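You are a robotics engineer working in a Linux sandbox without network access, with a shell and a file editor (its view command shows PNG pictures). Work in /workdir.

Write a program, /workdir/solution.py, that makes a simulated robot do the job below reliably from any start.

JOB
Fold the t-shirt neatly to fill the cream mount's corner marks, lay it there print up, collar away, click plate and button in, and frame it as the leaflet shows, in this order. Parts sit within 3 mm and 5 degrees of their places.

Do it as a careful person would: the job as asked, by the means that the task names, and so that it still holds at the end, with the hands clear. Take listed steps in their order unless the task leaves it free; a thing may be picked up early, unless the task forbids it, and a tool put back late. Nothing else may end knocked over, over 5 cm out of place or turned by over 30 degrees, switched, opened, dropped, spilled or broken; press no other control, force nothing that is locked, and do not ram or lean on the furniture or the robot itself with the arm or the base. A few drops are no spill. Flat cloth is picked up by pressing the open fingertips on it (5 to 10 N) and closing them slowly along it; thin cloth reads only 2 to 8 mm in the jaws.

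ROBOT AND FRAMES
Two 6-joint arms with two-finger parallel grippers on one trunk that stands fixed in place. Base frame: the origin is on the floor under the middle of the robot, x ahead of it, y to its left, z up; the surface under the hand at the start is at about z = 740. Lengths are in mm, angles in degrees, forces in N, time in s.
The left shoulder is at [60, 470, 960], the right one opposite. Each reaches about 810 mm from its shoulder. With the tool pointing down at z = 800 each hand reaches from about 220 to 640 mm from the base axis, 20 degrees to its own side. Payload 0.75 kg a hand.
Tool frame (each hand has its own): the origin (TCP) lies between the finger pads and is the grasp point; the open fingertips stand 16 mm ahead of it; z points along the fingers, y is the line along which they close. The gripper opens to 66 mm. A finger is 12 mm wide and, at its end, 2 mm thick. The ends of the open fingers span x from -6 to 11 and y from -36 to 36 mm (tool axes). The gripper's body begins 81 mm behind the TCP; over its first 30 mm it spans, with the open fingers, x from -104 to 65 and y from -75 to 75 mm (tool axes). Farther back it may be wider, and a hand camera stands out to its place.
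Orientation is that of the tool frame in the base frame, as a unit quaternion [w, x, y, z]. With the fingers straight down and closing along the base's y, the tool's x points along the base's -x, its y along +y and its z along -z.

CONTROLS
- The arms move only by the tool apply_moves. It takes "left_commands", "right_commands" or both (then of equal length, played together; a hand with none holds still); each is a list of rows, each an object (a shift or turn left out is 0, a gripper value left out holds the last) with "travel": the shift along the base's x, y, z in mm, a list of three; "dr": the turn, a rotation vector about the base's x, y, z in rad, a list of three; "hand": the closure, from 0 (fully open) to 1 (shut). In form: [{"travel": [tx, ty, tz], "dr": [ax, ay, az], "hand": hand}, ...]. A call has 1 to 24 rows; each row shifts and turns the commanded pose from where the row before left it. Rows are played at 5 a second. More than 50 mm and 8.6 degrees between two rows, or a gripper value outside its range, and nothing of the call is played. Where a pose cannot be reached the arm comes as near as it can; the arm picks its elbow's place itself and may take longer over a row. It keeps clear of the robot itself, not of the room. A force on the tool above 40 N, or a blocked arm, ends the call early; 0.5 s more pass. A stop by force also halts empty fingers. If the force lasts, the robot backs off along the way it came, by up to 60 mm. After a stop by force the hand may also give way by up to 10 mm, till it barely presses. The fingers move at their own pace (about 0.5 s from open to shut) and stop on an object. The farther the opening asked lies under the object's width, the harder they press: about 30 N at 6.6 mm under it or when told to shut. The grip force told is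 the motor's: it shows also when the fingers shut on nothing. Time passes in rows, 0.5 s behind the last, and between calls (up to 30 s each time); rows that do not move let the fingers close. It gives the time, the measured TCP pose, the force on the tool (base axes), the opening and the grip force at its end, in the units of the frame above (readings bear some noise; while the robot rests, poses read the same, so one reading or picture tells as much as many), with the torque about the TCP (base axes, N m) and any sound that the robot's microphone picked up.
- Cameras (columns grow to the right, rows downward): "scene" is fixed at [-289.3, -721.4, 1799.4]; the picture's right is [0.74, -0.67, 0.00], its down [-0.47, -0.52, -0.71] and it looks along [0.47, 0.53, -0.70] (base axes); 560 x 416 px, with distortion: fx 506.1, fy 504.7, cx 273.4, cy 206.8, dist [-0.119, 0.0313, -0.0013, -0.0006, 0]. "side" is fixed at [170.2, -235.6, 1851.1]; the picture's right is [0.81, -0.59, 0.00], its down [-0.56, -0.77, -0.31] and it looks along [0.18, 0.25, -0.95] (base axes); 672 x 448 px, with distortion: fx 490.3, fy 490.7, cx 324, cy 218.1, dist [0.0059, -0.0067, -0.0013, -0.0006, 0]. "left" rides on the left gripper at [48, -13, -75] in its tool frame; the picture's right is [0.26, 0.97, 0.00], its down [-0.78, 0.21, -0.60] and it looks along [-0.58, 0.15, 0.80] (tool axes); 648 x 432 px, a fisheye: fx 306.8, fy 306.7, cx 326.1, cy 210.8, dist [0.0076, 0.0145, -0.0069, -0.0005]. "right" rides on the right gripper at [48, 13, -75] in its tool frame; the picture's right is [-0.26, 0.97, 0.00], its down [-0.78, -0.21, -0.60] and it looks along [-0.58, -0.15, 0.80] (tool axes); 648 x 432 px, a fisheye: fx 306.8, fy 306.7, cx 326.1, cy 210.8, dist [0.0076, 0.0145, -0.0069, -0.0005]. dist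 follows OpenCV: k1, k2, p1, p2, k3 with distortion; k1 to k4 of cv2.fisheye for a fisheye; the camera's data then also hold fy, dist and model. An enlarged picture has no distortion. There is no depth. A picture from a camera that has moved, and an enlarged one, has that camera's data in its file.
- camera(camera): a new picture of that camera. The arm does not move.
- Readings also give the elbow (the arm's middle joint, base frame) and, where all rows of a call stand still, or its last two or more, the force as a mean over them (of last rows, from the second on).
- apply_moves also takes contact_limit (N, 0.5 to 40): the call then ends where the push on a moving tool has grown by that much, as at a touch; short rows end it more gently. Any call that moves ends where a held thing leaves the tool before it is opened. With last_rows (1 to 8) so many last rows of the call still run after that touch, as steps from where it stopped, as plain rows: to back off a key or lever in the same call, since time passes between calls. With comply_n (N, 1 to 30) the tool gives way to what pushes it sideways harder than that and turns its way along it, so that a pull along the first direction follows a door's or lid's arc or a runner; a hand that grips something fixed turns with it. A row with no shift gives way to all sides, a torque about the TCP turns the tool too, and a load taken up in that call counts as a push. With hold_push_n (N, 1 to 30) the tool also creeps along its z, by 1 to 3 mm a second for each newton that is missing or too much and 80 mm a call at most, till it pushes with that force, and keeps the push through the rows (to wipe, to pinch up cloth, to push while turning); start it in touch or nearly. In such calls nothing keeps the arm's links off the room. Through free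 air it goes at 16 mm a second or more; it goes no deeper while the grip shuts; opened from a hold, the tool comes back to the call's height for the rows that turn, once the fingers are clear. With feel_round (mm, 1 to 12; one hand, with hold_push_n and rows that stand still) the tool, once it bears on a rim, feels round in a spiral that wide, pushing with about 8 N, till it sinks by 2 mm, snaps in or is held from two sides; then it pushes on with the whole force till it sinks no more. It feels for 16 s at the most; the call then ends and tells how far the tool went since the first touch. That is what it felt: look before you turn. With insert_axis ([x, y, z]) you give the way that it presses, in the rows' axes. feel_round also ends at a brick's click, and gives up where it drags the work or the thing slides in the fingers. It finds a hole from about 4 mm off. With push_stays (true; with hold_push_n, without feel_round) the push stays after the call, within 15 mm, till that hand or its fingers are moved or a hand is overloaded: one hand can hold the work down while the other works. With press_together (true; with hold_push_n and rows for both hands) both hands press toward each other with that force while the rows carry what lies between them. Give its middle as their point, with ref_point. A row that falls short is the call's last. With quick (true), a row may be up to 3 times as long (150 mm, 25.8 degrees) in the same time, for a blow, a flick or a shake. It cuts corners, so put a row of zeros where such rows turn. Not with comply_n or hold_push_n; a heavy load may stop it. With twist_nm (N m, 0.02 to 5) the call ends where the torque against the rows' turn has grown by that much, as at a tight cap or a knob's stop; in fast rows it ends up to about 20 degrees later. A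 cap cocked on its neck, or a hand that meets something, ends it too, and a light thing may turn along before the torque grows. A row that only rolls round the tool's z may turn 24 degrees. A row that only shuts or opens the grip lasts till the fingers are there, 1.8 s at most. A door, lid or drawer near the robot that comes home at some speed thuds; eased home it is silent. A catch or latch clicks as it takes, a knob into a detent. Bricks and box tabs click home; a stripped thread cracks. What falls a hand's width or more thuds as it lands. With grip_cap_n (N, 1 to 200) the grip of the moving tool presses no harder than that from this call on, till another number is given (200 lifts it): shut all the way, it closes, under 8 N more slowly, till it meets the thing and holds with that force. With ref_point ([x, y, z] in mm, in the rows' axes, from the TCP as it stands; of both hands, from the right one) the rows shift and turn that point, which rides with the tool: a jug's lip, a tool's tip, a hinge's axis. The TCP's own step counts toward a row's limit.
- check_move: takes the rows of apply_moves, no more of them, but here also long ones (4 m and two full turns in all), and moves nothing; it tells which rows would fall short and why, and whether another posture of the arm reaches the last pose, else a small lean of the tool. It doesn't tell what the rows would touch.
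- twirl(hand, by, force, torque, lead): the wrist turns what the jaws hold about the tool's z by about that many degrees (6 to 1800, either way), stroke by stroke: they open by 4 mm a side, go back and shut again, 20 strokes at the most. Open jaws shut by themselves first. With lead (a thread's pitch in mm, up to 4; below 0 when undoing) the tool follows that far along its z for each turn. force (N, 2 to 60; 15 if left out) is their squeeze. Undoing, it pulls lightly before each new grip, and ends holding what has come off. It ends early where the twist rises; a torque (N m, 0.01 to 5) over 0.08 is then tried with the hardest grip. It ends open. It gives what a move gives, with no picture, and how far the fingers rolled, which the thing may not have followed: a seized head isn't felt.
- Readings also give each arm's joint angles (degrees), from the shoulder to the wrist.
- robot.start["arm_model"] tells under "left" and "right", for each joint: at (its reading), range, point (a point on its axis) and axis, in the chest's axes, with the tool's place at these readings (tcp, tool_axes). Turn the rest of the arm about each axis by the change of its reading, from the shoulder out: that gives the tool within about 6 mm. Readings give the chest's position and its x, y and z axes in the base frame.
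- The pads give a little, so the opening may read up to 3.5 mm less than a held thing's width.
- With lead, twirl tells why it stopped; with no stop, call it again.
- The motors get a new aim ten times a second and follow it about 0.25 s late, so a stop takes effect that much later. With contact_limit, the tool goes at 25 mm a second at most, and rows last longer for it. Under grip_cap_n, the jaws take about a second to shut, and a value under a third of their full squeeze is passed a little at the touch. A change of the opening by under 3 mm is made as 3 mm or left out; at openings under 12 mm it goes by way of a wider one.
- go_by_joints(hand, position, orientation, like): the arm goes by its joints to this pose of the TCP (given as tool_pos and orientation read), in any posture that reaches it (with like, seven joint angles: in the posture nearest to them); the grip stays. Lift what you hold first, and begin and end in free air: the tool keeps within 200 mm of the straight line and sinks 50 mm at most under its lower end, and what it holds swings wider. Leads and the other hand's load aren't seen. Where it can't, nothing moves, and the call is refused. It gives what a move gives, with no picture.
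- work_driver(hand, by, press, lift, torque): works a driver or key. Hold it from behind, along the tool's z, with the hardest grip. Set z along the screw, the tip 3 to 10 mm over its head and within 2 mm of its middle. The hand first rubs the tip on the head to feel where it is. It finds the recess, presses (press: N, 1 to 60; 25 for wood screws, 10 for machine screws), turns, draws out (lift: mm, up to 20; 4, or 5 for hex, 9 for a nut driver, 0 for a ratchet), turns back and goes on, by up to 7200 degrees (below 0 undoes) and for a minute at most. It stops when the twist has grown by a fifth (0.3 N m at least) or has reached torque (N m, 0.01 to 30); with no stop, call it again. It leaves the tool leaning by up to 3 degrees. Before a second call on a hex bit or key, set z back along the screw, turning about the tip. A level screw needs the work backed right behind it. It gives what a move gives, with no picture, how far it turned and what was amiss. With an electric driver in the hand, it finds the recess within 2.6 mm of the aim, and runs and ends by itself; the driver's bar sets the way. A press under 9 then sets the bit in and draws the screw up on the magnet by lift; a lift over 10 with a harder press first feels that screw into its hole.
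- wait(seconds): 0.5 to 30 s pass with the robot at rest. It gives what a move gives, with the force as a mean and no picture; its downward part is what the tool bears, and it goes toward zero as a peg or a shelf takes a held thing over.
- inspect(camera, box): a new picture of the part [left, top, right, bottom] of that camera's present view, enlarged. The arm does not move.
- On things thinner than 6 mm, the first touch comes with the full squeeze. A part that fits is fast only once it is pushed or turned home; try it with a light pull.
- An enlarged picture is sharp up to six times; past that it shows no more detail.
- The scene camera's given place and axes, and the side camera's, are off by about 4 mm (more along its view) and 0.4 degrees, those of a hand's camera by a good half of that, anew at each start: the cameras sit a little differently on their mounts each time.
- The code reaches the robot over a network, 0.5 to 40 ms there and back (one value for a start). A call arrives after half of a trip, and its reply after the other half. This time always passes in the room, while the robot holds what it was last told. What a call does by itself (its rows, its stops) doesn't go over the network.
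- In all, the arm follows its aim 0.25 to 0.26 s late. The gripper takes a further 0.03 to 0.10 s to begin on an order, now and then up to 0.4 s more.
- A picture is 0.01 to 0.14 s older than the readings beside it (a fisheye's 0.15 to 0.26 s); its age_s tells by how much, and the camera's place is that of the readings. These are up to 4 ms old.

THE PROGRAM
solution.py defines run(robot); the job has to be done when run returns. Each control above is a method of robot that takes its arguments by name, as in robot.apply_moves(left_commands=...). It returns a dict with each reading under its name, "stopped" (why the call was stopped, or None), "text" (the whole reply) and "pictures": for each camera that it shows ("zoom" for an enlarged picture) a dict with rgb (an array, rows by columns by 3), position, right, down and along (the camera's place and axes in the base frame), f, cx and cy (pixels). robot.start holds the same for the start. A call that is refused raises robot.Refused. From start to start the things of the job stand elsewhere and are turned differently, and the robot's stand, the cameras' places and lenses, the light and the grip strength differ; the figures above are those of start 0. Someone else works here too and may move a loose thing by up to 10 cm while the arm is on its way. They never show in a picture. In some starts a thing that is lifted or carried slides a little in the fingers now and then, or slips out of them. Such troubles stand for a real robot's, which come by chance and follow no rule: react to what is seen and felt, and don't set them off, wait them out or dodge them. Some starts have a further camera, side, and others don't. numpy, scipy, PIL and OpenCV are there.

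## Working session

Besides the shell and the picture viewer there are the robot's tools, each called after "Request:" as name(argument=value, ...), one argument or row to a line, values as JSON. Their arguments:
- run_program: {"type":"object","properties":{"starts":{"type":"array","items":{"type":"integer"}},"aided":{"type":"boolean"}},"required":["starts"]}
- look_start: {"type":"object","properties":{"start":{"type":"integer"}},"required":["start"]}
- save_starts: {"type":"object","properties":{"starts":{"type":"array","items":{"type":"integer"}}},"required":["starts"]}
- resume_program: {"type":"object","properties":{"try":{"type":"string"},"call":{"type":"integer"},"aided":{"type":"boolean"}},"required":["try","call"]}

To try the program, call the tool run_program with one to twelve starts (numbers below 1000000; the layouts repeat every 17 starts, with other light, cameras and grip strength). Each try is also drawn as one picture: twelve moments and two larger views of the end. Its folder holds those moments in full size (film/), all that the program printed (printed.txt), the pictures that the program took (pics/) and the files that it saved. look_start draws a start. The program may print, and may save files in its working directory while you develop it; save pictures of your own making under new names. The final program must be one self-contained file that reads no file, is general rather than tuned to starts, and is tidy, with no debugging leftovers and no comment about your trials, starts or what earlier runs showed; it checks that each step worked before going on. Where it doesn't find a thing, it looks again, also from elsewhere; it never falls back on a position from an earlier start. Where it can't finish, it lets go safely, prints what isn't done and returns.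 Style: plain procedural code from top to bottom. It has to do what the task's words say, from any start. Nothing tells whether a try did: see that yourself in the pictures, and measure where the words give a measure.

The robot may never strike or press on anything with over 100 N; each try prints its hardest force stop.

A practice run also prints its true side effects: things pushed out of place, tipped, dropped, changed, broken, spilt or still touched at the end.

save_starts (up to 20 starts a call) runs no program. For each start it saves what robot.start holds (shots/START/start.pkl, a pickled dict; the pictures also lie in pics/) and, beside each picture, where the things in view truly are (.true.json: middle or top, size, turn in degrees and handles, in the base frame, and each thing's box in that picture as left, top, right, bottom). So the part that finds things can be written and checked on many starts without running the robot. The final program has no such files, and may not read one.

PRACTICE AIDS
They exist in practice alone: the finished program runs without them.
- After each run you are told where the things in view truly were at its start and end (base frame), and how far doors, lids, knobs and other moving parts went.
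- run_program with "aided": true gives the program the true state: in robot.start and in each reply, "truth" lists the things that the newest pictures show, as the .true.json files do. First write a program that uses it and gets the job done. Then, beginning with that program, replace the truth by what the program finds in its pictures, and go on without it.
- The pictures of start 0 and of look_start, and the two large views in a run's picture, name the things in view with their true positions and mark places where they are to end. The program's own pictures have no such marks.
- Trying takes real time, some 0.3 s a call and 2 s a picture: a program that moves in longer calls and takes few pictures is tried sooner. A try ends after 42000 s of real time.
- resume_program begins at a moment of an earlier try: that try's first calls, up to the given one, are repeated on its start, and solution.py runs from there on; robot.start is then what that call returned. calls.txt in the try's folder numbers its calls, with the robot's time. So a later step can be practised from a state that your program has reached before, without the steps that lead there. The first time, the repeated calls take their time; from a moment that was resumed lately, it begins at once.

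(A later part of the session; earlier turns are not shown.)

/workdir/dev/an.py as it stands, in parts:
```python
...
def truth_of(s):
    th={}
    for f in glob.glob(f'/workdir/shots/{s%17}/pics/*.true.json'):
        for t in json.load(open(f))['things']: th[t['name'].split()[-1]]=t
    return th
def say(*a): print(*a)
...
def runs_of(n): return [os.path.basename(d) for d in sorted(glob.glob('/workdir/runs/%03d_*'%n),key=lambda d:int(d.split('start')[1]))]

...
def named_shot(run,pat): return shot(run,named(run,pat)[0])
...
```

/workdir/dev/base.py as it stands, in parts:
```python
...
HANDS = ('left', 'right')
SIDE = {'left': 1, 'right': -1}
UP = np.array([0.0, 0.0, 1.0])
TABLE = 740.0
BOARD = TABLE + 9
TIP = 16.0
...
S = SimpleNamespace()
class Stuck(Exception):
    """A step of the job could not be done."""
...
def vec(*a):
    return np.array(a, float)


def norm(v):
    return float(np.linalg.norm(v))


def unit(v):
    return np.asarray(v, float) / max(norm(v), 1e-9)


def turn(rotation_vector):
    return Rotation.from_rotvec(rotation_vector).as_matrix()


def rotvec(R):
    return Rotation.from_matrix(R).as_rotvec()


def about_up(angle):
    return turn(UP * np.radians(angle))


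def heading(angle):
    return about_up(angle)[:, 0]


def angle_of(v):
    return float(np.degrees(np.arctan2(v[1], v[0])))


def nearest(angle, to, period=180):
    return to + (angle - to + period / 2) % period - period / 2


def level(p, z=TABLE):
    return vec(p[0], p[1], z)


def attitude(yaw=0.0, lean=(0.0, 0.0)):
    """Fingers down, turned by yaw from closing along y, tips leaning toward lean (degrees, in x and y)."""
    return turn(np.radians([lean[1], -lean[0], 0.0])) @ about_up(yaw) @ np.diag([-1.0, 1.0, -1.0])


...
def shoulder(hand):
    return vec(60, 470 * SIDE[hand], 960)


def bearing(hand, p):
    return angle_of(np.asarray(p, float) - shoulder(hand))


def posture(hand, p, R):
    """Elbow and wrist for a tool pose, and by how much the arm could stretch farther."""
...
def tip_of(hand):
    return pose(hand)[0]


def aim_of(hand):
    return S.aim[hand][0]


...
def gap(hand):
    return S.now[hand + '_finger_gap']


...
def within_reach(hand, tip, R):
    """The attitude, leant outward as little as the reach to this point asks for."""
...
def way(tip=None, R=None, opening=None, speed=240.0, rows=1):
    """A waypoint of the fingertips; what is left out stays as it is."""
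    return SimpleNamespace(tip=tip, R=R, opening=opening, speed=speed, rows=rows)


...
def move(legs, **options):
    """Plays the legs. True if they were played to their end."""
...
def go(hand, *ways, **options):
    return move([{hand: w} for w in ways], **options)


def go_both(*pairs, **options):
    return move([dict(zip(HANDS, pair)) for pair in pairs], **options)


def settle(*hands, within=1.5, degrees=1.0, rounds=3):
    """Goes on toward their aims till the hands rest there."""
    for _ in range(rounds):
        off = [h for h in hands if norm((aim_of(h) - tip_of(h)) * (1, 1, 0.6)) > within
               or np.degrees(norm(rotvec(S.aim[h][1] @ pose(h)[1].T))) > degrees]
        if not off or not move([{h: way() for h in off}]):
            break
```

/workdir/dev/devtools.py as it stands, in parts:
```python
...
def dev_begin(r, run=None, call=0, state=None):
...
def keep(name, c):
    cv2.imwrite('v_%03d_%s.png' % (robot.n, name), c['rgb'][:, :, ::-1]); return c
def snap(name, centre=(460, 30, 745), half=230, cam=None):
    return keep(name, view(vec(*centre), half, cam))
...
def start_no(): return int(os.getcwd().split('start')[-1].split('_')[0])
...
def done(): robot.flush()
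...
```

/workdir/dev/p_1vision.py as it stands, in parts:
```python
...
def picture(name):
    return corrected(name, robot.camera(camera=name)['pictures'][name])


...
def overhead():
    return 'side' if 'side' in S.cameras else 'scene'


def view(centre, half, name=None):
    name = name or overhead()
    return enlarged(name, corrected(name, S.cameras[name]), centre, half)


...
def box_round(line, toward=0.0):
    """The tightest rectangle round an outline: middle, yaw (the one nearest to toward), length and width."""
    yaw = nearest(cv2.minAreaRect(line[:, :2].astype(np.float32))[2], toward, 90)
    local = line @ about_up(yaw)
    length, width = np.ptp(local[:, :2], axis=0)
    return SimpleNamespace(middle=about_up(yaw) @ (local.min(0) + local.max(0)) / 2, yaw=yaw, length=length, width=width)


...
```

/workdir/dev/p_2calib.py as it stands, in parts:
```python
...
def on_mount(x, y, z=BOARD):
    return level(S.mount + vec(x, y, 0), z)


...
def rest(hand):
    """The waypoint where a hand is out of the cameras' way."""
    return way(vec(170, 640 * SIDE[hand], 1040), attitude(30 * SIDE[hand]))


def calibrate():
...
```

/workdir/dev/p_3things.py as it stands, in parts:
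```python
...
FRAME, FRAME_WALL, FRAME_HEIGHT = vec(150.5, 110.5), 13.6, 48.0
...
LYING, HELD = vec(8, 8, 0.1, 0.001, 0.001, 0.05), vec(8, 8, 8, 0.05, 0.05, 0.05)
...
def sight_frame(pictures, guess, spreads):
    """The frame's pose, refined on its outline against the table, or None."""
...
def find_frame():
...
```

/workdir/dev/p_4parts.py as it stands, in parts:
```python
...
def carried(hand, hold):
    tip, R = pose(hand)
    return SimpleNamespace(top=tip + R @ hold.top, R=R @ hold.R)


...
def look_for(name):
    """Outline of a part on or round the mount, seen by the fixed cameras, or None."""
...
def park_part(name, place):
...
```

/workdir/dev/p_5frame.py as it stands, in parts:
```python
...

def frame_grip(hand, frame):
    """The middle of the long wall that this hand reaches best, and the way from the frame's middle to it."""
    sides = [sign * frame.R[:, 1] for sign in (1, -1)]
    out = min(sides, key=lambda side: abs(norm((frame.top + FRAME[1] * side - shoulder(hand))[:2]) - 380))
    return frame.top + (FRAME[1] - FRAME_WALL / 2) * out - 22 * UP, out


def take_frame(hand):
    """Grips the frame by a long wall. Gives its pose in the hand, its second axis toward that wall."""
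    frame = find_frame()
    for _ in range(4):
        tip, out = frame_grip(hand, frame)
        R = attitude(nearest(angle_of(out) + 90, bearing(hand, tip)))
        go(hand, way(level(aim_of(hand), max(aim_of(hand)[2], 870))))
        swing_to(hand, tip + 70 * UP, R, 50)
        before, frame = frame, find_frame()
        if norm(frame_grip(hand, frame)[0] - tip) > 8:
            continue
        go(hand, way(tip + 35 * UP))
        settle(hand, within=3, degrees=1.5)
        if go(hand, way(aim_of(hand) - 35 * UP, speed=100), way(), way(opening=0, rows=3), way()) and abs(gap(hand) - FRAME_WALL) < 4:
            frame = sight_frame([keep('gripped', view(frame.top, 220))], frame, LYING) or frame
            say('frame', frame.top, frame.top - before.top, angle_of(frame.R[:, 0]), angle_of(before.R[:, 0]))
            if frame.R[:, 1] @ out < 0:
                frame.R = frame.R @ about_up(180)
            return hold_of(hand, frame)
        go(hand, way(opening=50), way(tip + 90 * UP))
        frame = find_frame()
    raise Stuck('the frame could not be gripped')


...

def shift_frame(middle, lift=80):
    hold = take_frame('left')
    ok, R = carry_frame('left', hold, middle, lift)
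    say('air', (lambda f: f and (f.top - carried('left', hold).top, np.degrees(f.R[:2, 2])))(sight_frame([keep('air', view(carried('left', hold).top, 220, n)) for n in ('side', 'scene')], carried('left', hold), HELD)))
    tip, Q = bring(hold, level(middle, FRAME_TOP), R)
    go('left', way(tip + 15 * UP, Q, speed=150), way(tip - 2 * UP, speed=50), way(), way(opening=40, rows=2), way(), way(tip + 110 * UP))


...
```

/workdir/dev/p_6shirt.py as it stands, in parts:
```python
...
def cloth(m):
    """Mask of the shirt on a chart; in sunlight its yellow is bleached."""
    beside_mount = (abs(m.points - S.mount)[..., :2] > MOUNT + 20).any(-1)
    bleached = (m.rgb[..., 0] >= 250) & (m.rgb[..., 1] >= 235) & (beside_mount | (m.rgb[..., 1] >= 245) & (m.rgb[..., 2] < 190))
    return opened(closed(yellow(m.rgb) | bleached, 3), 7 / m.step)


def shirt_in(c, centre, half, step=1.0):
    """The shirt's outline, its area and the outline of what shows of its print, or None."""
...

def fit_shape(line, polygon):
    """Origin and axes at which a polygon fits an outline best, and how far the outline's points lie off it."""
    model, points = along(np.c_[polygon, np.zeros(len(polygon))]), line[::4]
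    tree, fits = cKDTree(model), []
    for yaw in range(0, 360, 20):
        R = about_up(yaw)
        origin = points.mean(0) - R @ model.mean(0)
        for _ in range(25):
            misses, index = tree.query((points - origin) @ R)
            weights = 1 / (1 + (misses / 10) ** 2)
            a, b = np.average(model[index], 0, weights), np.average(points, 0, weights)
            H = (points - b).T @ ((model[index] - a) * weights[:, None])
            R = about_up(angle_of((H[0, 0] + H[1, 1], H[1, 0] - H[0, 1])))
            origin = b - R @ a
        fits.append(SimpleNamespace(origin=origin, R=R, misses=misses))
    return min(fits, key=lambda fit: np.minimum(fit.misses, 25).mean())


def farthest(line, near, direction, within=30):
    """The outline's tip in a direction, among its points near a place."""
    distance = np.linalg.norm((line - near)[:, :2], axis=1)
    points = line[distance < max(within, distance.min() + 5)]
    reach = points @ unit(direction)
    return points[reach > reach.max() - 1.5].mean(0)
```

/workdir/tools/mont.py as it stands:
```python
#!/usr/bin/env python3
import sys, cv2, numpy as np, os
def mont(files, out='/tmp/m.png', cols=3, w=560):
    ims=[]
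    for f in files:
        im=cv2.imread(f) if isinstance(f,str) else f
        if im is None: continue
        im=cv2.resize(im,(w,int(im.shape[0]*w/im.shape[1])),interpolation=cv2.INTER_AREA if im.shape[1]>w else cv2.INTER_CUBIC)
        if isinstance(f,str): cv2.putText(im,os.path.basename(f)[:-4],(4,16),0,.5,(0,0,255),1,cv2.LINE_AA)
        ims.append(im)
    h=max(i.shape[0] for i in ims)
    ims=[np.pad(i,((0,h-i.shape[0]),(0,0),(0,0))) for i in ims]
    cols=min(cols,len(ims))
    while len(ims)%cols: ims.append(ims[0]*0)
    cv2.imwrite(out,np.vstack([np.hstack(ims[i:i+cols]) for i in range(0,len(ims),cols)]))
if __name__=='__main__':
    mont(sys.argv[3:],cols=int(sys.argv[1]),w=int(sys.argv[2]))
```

View /tmp/m.png

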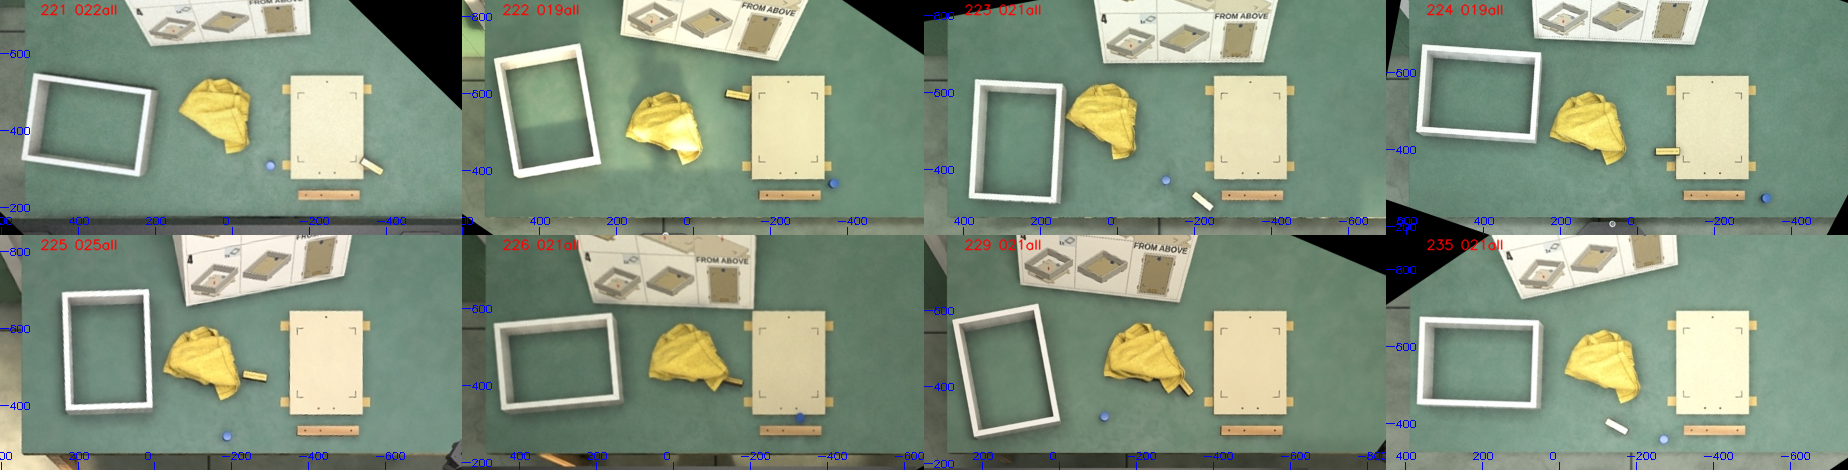

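```bash
cd /workdir && cat >> dev/p_6shirt.py <<'E'


def mirrored(half):
    return np.vstack([half, (half * (1, -1))[::-1]])


HEAP = vec([0, 2], [-24, -36], [-22, -59], [55, -148], [96, -156], [127, -151], [171, -107], [180, -60], [171, 1],
           [134, -1], [62, -13], [36, -24])
FLAT = mirrored(vec([0, 127], [200, 129], [212, 160], [255, 166], [315, 110], [345, 42], [333, 15]))
FOLD = 75.0


def find_shirt(name, centre=None, half=240):
    centre = vec(S.edge + 170, S.lane, TABLE + 5) if centre is None else centre
    shirt = shirt_in(keep(name, view(centre, half)), centre, half)
    if shirt is None:
        raise Stuck('the shirt was not found')
    return shirt


def find_heap():
    """The heap's hem corner and sleeve tip, and axes that run from the one to the other."""
    rough = shirt_in(picture(overhead()), on_mount(0, 300, TABLE + 5), (240, 400), 2.0)
    line = find_shirt('heap', rough.line.mean(0), 160).line
    heap = fit_shape(line, HEAP)
    heap.corner = farthest(line, heap.origin, heap.R @ heading(130))
    heap.sleeve = farthest(line, heap.origin + 171 * heap.R[:, 0], heap.R @ heading(50))
    heap.yaw = angle_of(heap.sleeve - heap.corner)
    say('heap', heap.corner, round(heap.yaw, 1), round(norm(heap.sleeve - heap.corner)), np.percentile(heap.misses, [50, 90]))
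    return heap


def on_heap(heap, x, y, z=TABLE):
    return level(heap.corner + about_up(heap.yaw) @ vec(x, y, 0), z)


def on_shirt(shirt, s, d, z=TABLE):
    return level(shirt.origin + shirt.R @ vec(s, d, 0), z)


def side_edge(shirt, s, side):
    """How far from the middle line the shirt's edge lies on one side, this far from the hem."""
    local = (shirt.line - shirt.origin) @ shirt.R
    return (side * local[abs(local[:, 0] - s) < 8, 1]).max()


def find_laid(name, folded=()):
    """The shirt as it lies face down, with the sides that are folded in."""
    shirt = find_shirt(name)
    shape = FLAT.copy()
    for side in folded:
        out = side * shape[:, 1] > FOLD
        shape[out] = np.c_[np.minimum(shape[out, 0] * 1.045, 330), np.full(out.sum(), side * FOLD)]
    fit = fit_shape(shirt.line, shape, (0,))
    vars(shirt).update(vars(fit))
    say(name, shirt.origin, round(angle_of(shirt.R[:, 0]), 1), round(shirt.area), np.percentile(shirt.misses, [50, 90, 100]),
        [[round(side_edge(shirt, s, side)) for s in (15, 100, 180, 255, 310)] for side in (1, -1)])
    return shirt
E
python3 - <<'E'
import re
p='/workdir/dev/p_6shirt.py'; s=open(p).read()
s=s.replace("def fit_shape(line, polygon):","def fit_shape(line, polygon, yaws=range(0, 360, 20)):").replace("for yaw in range(0, 360, 20):\n        R = about_up(yaw)\n        origin","for yaw in yaws:\n        R = about_up(yaw)\n        origin")
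open(p,'w').write(s)
p='/workdir/dev/p_5frame.py'; s=open(p).read()
old=s[s.index("def frame_grip"):s.index("def take_frame")]
new='''def frame_grip(hand, frame):
    """Where and how to grip a long wall, so that the hand faces ahead once that wall is on its own side."""
    sides = [sign * frame.R[:, 1] for sign in (1, -1)]
    out = min(sides, key=lambda side: abs(norm((frame.top + FRAME[1] * side - shoulder(hand))[:2]) - 400) - 300 * SIDE[hand] * side[1])
    return frame.top + (FRAME[1] - FRAME_WALL / 2) * out - 22 * UP, attitude(angle_of(out) - 90 * SIDE[hand]), out


'''
s=s.replace(old,new).replace("""        tip, out = frame_grip(hand, frame)
        R = attitude(nearest(angle_of(out) + 90, bearing(hand, tip)))
""","""        tip, R, out = frame_grip(hand, frame)
""")
s=s.replace("""    say('air', (lambda f: f and (f.top - carried('left', hold).top, np.degrees(f.R[:2, 2])))(sight_frame([keep('air', view(carried('left', hold).top, 220, n)) for n in ('side', 'scene')], carried('left', hold), HELD)))
""","").replace("def shift_frame(middle, lift=80)","def shift_frame(middle, lift=90)")
open(p,'w').write(s)
E
cat > dev/p_7fold.py <<'E'


# ---------------------------------------------------------------- handling cloth

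def stand_back(*hands):
    hands = hands or HANDS
    move([{h: way(level(aim_of(h), max(aim_of(h)[2], 860))) for h in hands}, {h: rest(h) for h in hands}])


def level_grip(hand, point, yaw):
    """An attitude near this yaw that reaches a point with both fingertips level."""
    outward = bearing(hand, point)
    for share in np.linspace(0, 1, 7):
        turned = yaw + share * (nearest(outward, yaw) - yaw)
        for lean in range(0, 46 if share == 1 else 21, 2):
            R = attitude(turned, lean * heading(nearest(turned, outward, 180) if abs(nearest(turned, outward, 360) - outward) > 90 else turned))
            if posture(hand, point - TIP * R[:, 2], R)[2] > 12:
                return R
    return R


def holds_cloth(*hands):
    return all(gap(h) > 0.8 for h in hands)


def pinch(spots, opening=30, thickness=3):
    """Pinches up cloth. spots gives by hand a point, an attitude and the way into the cloth. True if all hold it."""
    for attempt in range(3):
        tips = {h: point + 5 * attempt * inward - level(R[:, 0], 0) * (3 - 12 * np.clip(R[2, 0], -0.33, 0.33))
                for h, (point, R, inward) in spots.items()}
        if not attempt:
            move([{h: way(tips[h] + 90 * UP, spots[h][1], opening) for h in spots}])
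        move([{h: way(tips[h] + (thickness + 14) * UP, opening=opening) for h in spots}])
        settle(*spots, within=2.5, degrees=1.5, rounds=2)
        move([{h: way(tips[h] - 3 * UP, rows=2) for h in spots}, {h: way(rows=V['press']) for h in spots},
              {h: way(tips[h] - 5 * UP, opening=0, rows=V['close']) for h in spots}, {h: way() for h in spots}],
             hold_push_n=V['push'], insert_axis=[0, 0, -1])
        say('pinch', [(h, tips[h], tip_of(h) - tips[h], gap(h)) for h in spots])
        move([{h: way(aim_of(h) + 22 * UP, rows=2) for h in spots}])
        spots = {h: spot for h, spot in spots.items() if not holds_cloth(h)}
        if not spots:
            return True
    return False


def release(*hands, opening=30, away=None):
    """Opens the fingers and draws them out of the cloth."""
    away = away or {h: 0 * UP for h in hands}
    move([{h: way() for h in hands}, {h: way(opening=opening) for h in hands},
          {h: way(aim_of(h) + away[h] - 30 * S.aim[h][1][:, 2], speed=100) for h in hands}])


def swing(ends, heights, pointed=0.0, n=8, speed=140, attitudes=None):
    """Carries what the hands hold over to their ends, in arcs that are round or more pointed."""
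    starts = {h: S.aim[h] for h in ends}
    legs = []
    for t in np.linspace(0, np.pi, n + 1)[1:]:
        s = (1 - np.cos(t)) / 2
        rise = (1 - pointed) * np.sin(t) + pointed * (1 - abs(2 * s - 1))
        legs.append({h: way(tip + s * (ends[h] - tip) + rise * heights[h] * UP,
                            turn(s * rotvec((attitudes or {}).get(h, R) @ R.T)) @ R, speed=speed) for h, (tip, R) in starts.items()})
    return move(legs)


def draw_heap_near(heap):
    """Drags the heap by its sleeve tip till the left hand can reach its hem corner."""
    shift = next(shift for shift in np.arange(60, 300, 10)[:, None] * heading(100)
                 if norm((heap.corner + shift - shoulder('left'))[:2]) < 625)
    point = on_heap(heap, norm(heap.sleeve - heap.corner) - 8, -14)
    if pinch({'right': (point, level_grip('right', point, heap.yaw + 45), heading(heap.yaw - 130))}, 24):
        go('right', way(level(point + shift, TABLE + 14), speed=120))
    release('right')
    stand_back('right')


def take_hem(heap):
    """Takes the hem corner that sticks out of the heap in the left hand, and the one on its top in the right."""
    corner, other = on_heap(heap, 9, -7), on_heap(heap, 58, -113, TABLE + 20)
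    if not pinch({'left': (corner, level_grip('left', corner, heap.yaw - 65), heading(heap.yaw - 50))}, 36):
        return False
    go('left', way(on_heap(heap, 33, 60, TABLE + 40), attitude(0, (0, -20))))
    go('right', way(other + 100 * UP, within_reach('right', other, attitude(heap.yaw + 5)), 30), way(other + 25 * UP))
    settle('right', within=3, degrees=2, rounds=1)
    go('right', way(other, speed=60), way(opening=0), way(other + 50 * UP))
    say('hem', gap('left'), gap('right'))
    return holds_cloth(*HANDS)


def lay_out():
    """Lifts the shirt by its hem corners and lays it toward the robot, so that it lies face down, collar away."""
    def both(x, z, width=122, lean=20, speed=240):
        return [way(vec(S.edge + x, S.lane + SIDE[h] * width, z), attitude(0, (lean, -SIDE[h] * lean)), speed=speed) for h in HANDS]

    laid = go_both(both(135, 950, 90), both(165, 1130), both(285, 1100), both(295, 1070), both(205, 950, lean=12),
                   both(115, 840, lean=4), both(15, 765, lean=0), both(0, 752, lean=0, speed=60))
    release(*HANDS, opening=24)
    stand_back()
    return laid


def fold_side(shirt, near):
    """Folds one side in: the hand on that side takes the sleeve, the other one the edge by the hem."""
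    side, far = SIDE[near], 'right' if near == 'left' else 'left'
    yaw, inward = angle_of(shirt.R[:, 0]), -side * shirt.R[:, 1]
    places = {near: (255, side_edge(shirt, 255, side) - 15), far: (35, side_edge(shirt, 35, side) - 10)}
    points = {h: on_shirt(shirt, s, side * d) for h, (s, d) in places.items()}
    yaws = {near: yaw - side * V['sleeve'], far: yaw + side * 80}
    if pinch({h: (points[h], level_grip(h, points[h], yaws[h]), inward) for h in HANDS}):
        swing({h: on_shirt(shirt, s, side * (2 * FOLD - d), TABLE + 16) for h, (s, d) in places.items()},
              {h: 0.7 * (d - FOLD) for h, (s, d) in places.items()}, n=6)
    release(*HANDS, opening=26)
    stand_back()


def fold_in_half(shirt):
    """Folds the collar end over onto the hem, a shoulder in each hand."""
    spots, ends, attitudes = {}, {}, {}
    for h in HANDS:
        outward = shirt.R @ unit(vec(1, 1.3 * SIDE[h], 0))
        corner = farthest(shirt.line, on_shirt(shirt, 328, SIDE[h] * FOLD), outward)
        point = level(corner - V['inset'] * unit(shirt.R @ vec(1, SIDE[h], 0)))
        yaw = bearing(h, point)
        spots[h] = (point, within_reach(h, point - 15 * UP, attitude(yaw, 30 * heading(yaw))), -outward)
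        s, d, _ = (point - shirt.origin) @ shirt.R
        ends[h], attitudes[h] = on_shirt(shirt, 328 - s, d, TABLE + 24), attitude(-SIDE[h] * 35, (0, -SIDE[h] * 20))
    if pinch(spots, V['shoulder'], 8):
        swing(ends, {h: V['height'] for h in HANDS}, V['pointed'], 10, 180, attitudes)
    keep('held', view(on_shirt(shirt, 90, 0), 170, 'scene'))
    release(*HANDS, opening=26, away={h: -8 * shirt.R[:, 0] for h in HANDS})
    stand_back()


TRAIL = 140.0


def find_packet(name, centre, toward):
    shirt = find_shirt(name, centre, 170)
    packet = box_round(shirt.line, toward)
    say(name, packet.middle - centre, 'yaw %.1f size %.0f %.0f fill %.2f' % (packet.yaw, packet.length, packet.width, shirt.area / packet.length / packet.width))
    return packet


def tow(axle, facing, stops, last):
    """Waypoints that lead the packet, which trails the hand like a cart, from stop to stop and turn it to a last heading."""
    ways = []
    for stop in stops + [None]:
        ahead = nearest(last if stop is None else angle_of(stop - axle), facing, 360)
        for angle in np.linspace(facing, ahead, 2 + int(abs(ahead - facing) / 8))[1:]:
            ways.append(way(level(axle + TRAIL * heading(angle), TABLE + V['tow']), attitude(angle + 80), speed=140))
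        if stop is not None:
            axle, facing = stop, ahead
            ways.append(way(level(axle + TRAIL * heading(ahead), TABLE + V['tow']), speed=140))
    return ways


def tow_to_mount(packet):
    ahead = heading(packet.yaw)
    point = level(packet.middle + (packet.length / 2 - V['lead']) * ahead)
    if pinch({'right': (point, level_grip('right', point, packet.yaw + 90), -ahead)}, V['grab'], 12):
        end = on_mount(V['lead'] - packet.length / 2, 0, BOARD + 10)
        go('right', way(level(point + 40 * ahead, TABLE + V['tow']), speed=100),
           *tow(point + (40 - TRAIL) * ahead, packet.yaw, [on_mount(-25, 190), end + vec(TRAIL + 20, 0, 0)], -180), way(end, attitude(-90), speed=60))
    keep('towed', view(S.mount, 170))
    release('right', opening=V['grab'])
    stand_back('right')


def clear_way():
    """Moves frame, plate and button from where the shirt is to be folded."""
    S.edge = min(S.mount[0] - 225, 305)
    S.lane = min(max(S.mount[1] + 275, 0), S.mount[1] + 420)
    frame = find_frame()
    if frame.top[1] - abs(frame.R[1, :2]) @ FRAME < S.lane + 190:
        shift_frame(vec(S.mount[0] - 30, min(S.lane + 330, S.mount[1] + 715), 0))
        stand_back('left')
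    park_parts()


def park_parts():
    found = True
    for name, place in (('plate', on_mount(-60, -200)), ('button', on_mount(20, -210))):
        line = look_for(name)
        found &= line is not None
        if line is not None and line.mean(0)[1] > S.mount[1] - 110:
            park_part(name, place)
            stand_back('right')
    return found
E
cat > /tmp/e.py <<'E'
def run(r):
    global V
    dev_begin(r); k=start_no()//17; i=start_no()%17
    V=dict(press=3,close=4,push=7,sleeve=[15,75][i%2],inset=15,shoulder=[24,32][i//2%2],height=[130,110,110][i%3],pointed=[1,0,.6][i%3],tow=[28,36][i//4%2],lead=[8,3][i%2],grab=[36,30][i%2])
    say(V)
    try:
        calibrate(); clear_way(); heap=find_heap()
        if norm((heap.corner-shoulder('left'))[:2])>660 or look_for('plate') is None:
            draw_heap_near(heap); park_parts(); heap=find_heap()
        t=shirt()['own_corners']; say('truthA',(vec(*t[0])-heap.corner)@about_up(heap.yaw),'B',(vec(*t[1])-heap.corner)@about_up(heap.yaw))
        take_hem(heap); lay_out()
        fold_side(find_laid('flat'),'left'); fold_side(find_laid('half',[1]),'right')
        s=find_laid('strip',[1,-1]); fold_in_half(s)
        p=find_packet('packet',on_shirt(s,75,0,755),0); snap('packets',p.middle,150,'scene'); tow_to_mount(p)
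        find_packet('laid',on_mount(0,0,760),0); snap('laids',S.mount,160,'scene'); shirt()
    except Stuck as e: say('STUCK',e)
    done()
E
tools/b < /tmp/e.py && cat > /tmp/t.py <<'E'
exec(open('/workdir/dev/an.py').read())
for run in runs_of(30):
    s=int(run.split('start')[1]); t=truth_of(s)['t-shirt']; oc=np.array(t['own_corners']); A,B,C=oc[0],oc[1],oc[2]
    for pat in ('heap','heapscene'):
        c=named_shot(run,pat); L=shirt_in(c,level(t['centre'],745),150).line; h=fit_shape(L,HEAP)
        b=farthest(L,h.origin,h.R@heading(130)); cc=farthest(L,h.origin+171*h.R[:,0],h.R@heading(50)); R=about_up(angle_of(cc-b))
        print(s,pat,np.percentile(h.misses,[50,90]),'len %.0f'%norm(cc-b),'B',((B-b)@R)[:2],'A',((A-b)@R)[:2],end=' | ')
    print()
E
python3 /tmp/t.py
```

```text
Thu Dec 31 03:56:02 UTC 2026
221 heap [1.7 3.9] len 173 B [ 2.  -0.1] A [  68.4 -137.2] | 221 heapscene [ 3.8 14.3] len 149 B [-66.4  14.5] A [ -18.1 -129.9] | 
222 heap [1.5 3.7] len 173 B [-0.1  2.6] A [  66.  -134.3] | 222 heapscene [ 7.5 16.5] len 178 B [3.3 2.7] A [  68.4 -134.6] | 
223 heap [1.6 3.7] len 171 B [-0.5 -3.3] A [  66.4 -139.3] | 223 heapscene [ 3.8 15.7] len 193 B [-1.6 -2.6] A [  60.  -141.1] | 
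224 heap [1.3 4. ] len 172 B [ 0.9 -3.7] A [  68.4 -139.9] | 224 heapscene [1.7 6. ] len 175 B [-1.6 -6.2] A [  72.5 -138.9] | 
225 heap [1.5 5.5] len 170 B [-1.3 -0.2] A [  66.  -136.5] | 225 heapscene [ 4.8 15.2] len 171 B [ 2.4 -0.3] A [  71.8 -135.5] | 
226 heap [ 2.2 12.6] len 176 B [-1.1 -1.9] A [  69.4 -134.3] | 226 heapscene [ 6.2 17.3] len 184 B [8.9 1.4] A [  77.5 -131.9] | 
227 heap [2.2 4.1] len 176 B [3.  2.4] A [  68.2 -134.3] | 227 heapscene [ 4.3 21.1] len 212 B [12.  18.9] A [ 101.2 -103.5] | 
228 heap [1.3 3.1] len 171 B [ 0.5 -1.5] A [  67.5 -136.8] | 228 heapscene [ 7.9 23.1] len 179 B [6.  4.1] A [  68.7 -133.2] | 
229 heap [2.7 7.8] len 178 B [-1.5  2.3] A [  70.3 -133.1] | 229 heapscene [ 3.8 17.4] len 193 B [14.4  4.3] A [  85.4 -131.6] | 
230 heap [1.6 4.1] len 173 B [ 5.5 -1.1] A [  71.5 -137.2] | 230 heapscene [ 3.4 10.7] len 193 B [ 4.1 -1. ] A [  80.6 -131.4] | 
233 heap [1.9 4.2] len 171 B [ 0.6 -1.2] A [  68.5 -137.2] | 233 heapscene [ 6.3 13.5] len 175 B [1.9 0.7] A [  67.9 -136.2] | 
235 heap [1.5 3.7] len 172 B [ 2.7 -0.5] A [  69.7 -135.8] | 235 heapscene [ 3.5 15. ] len 192 B [2.8 0.1] A [  64.4 -137.8] | 
```

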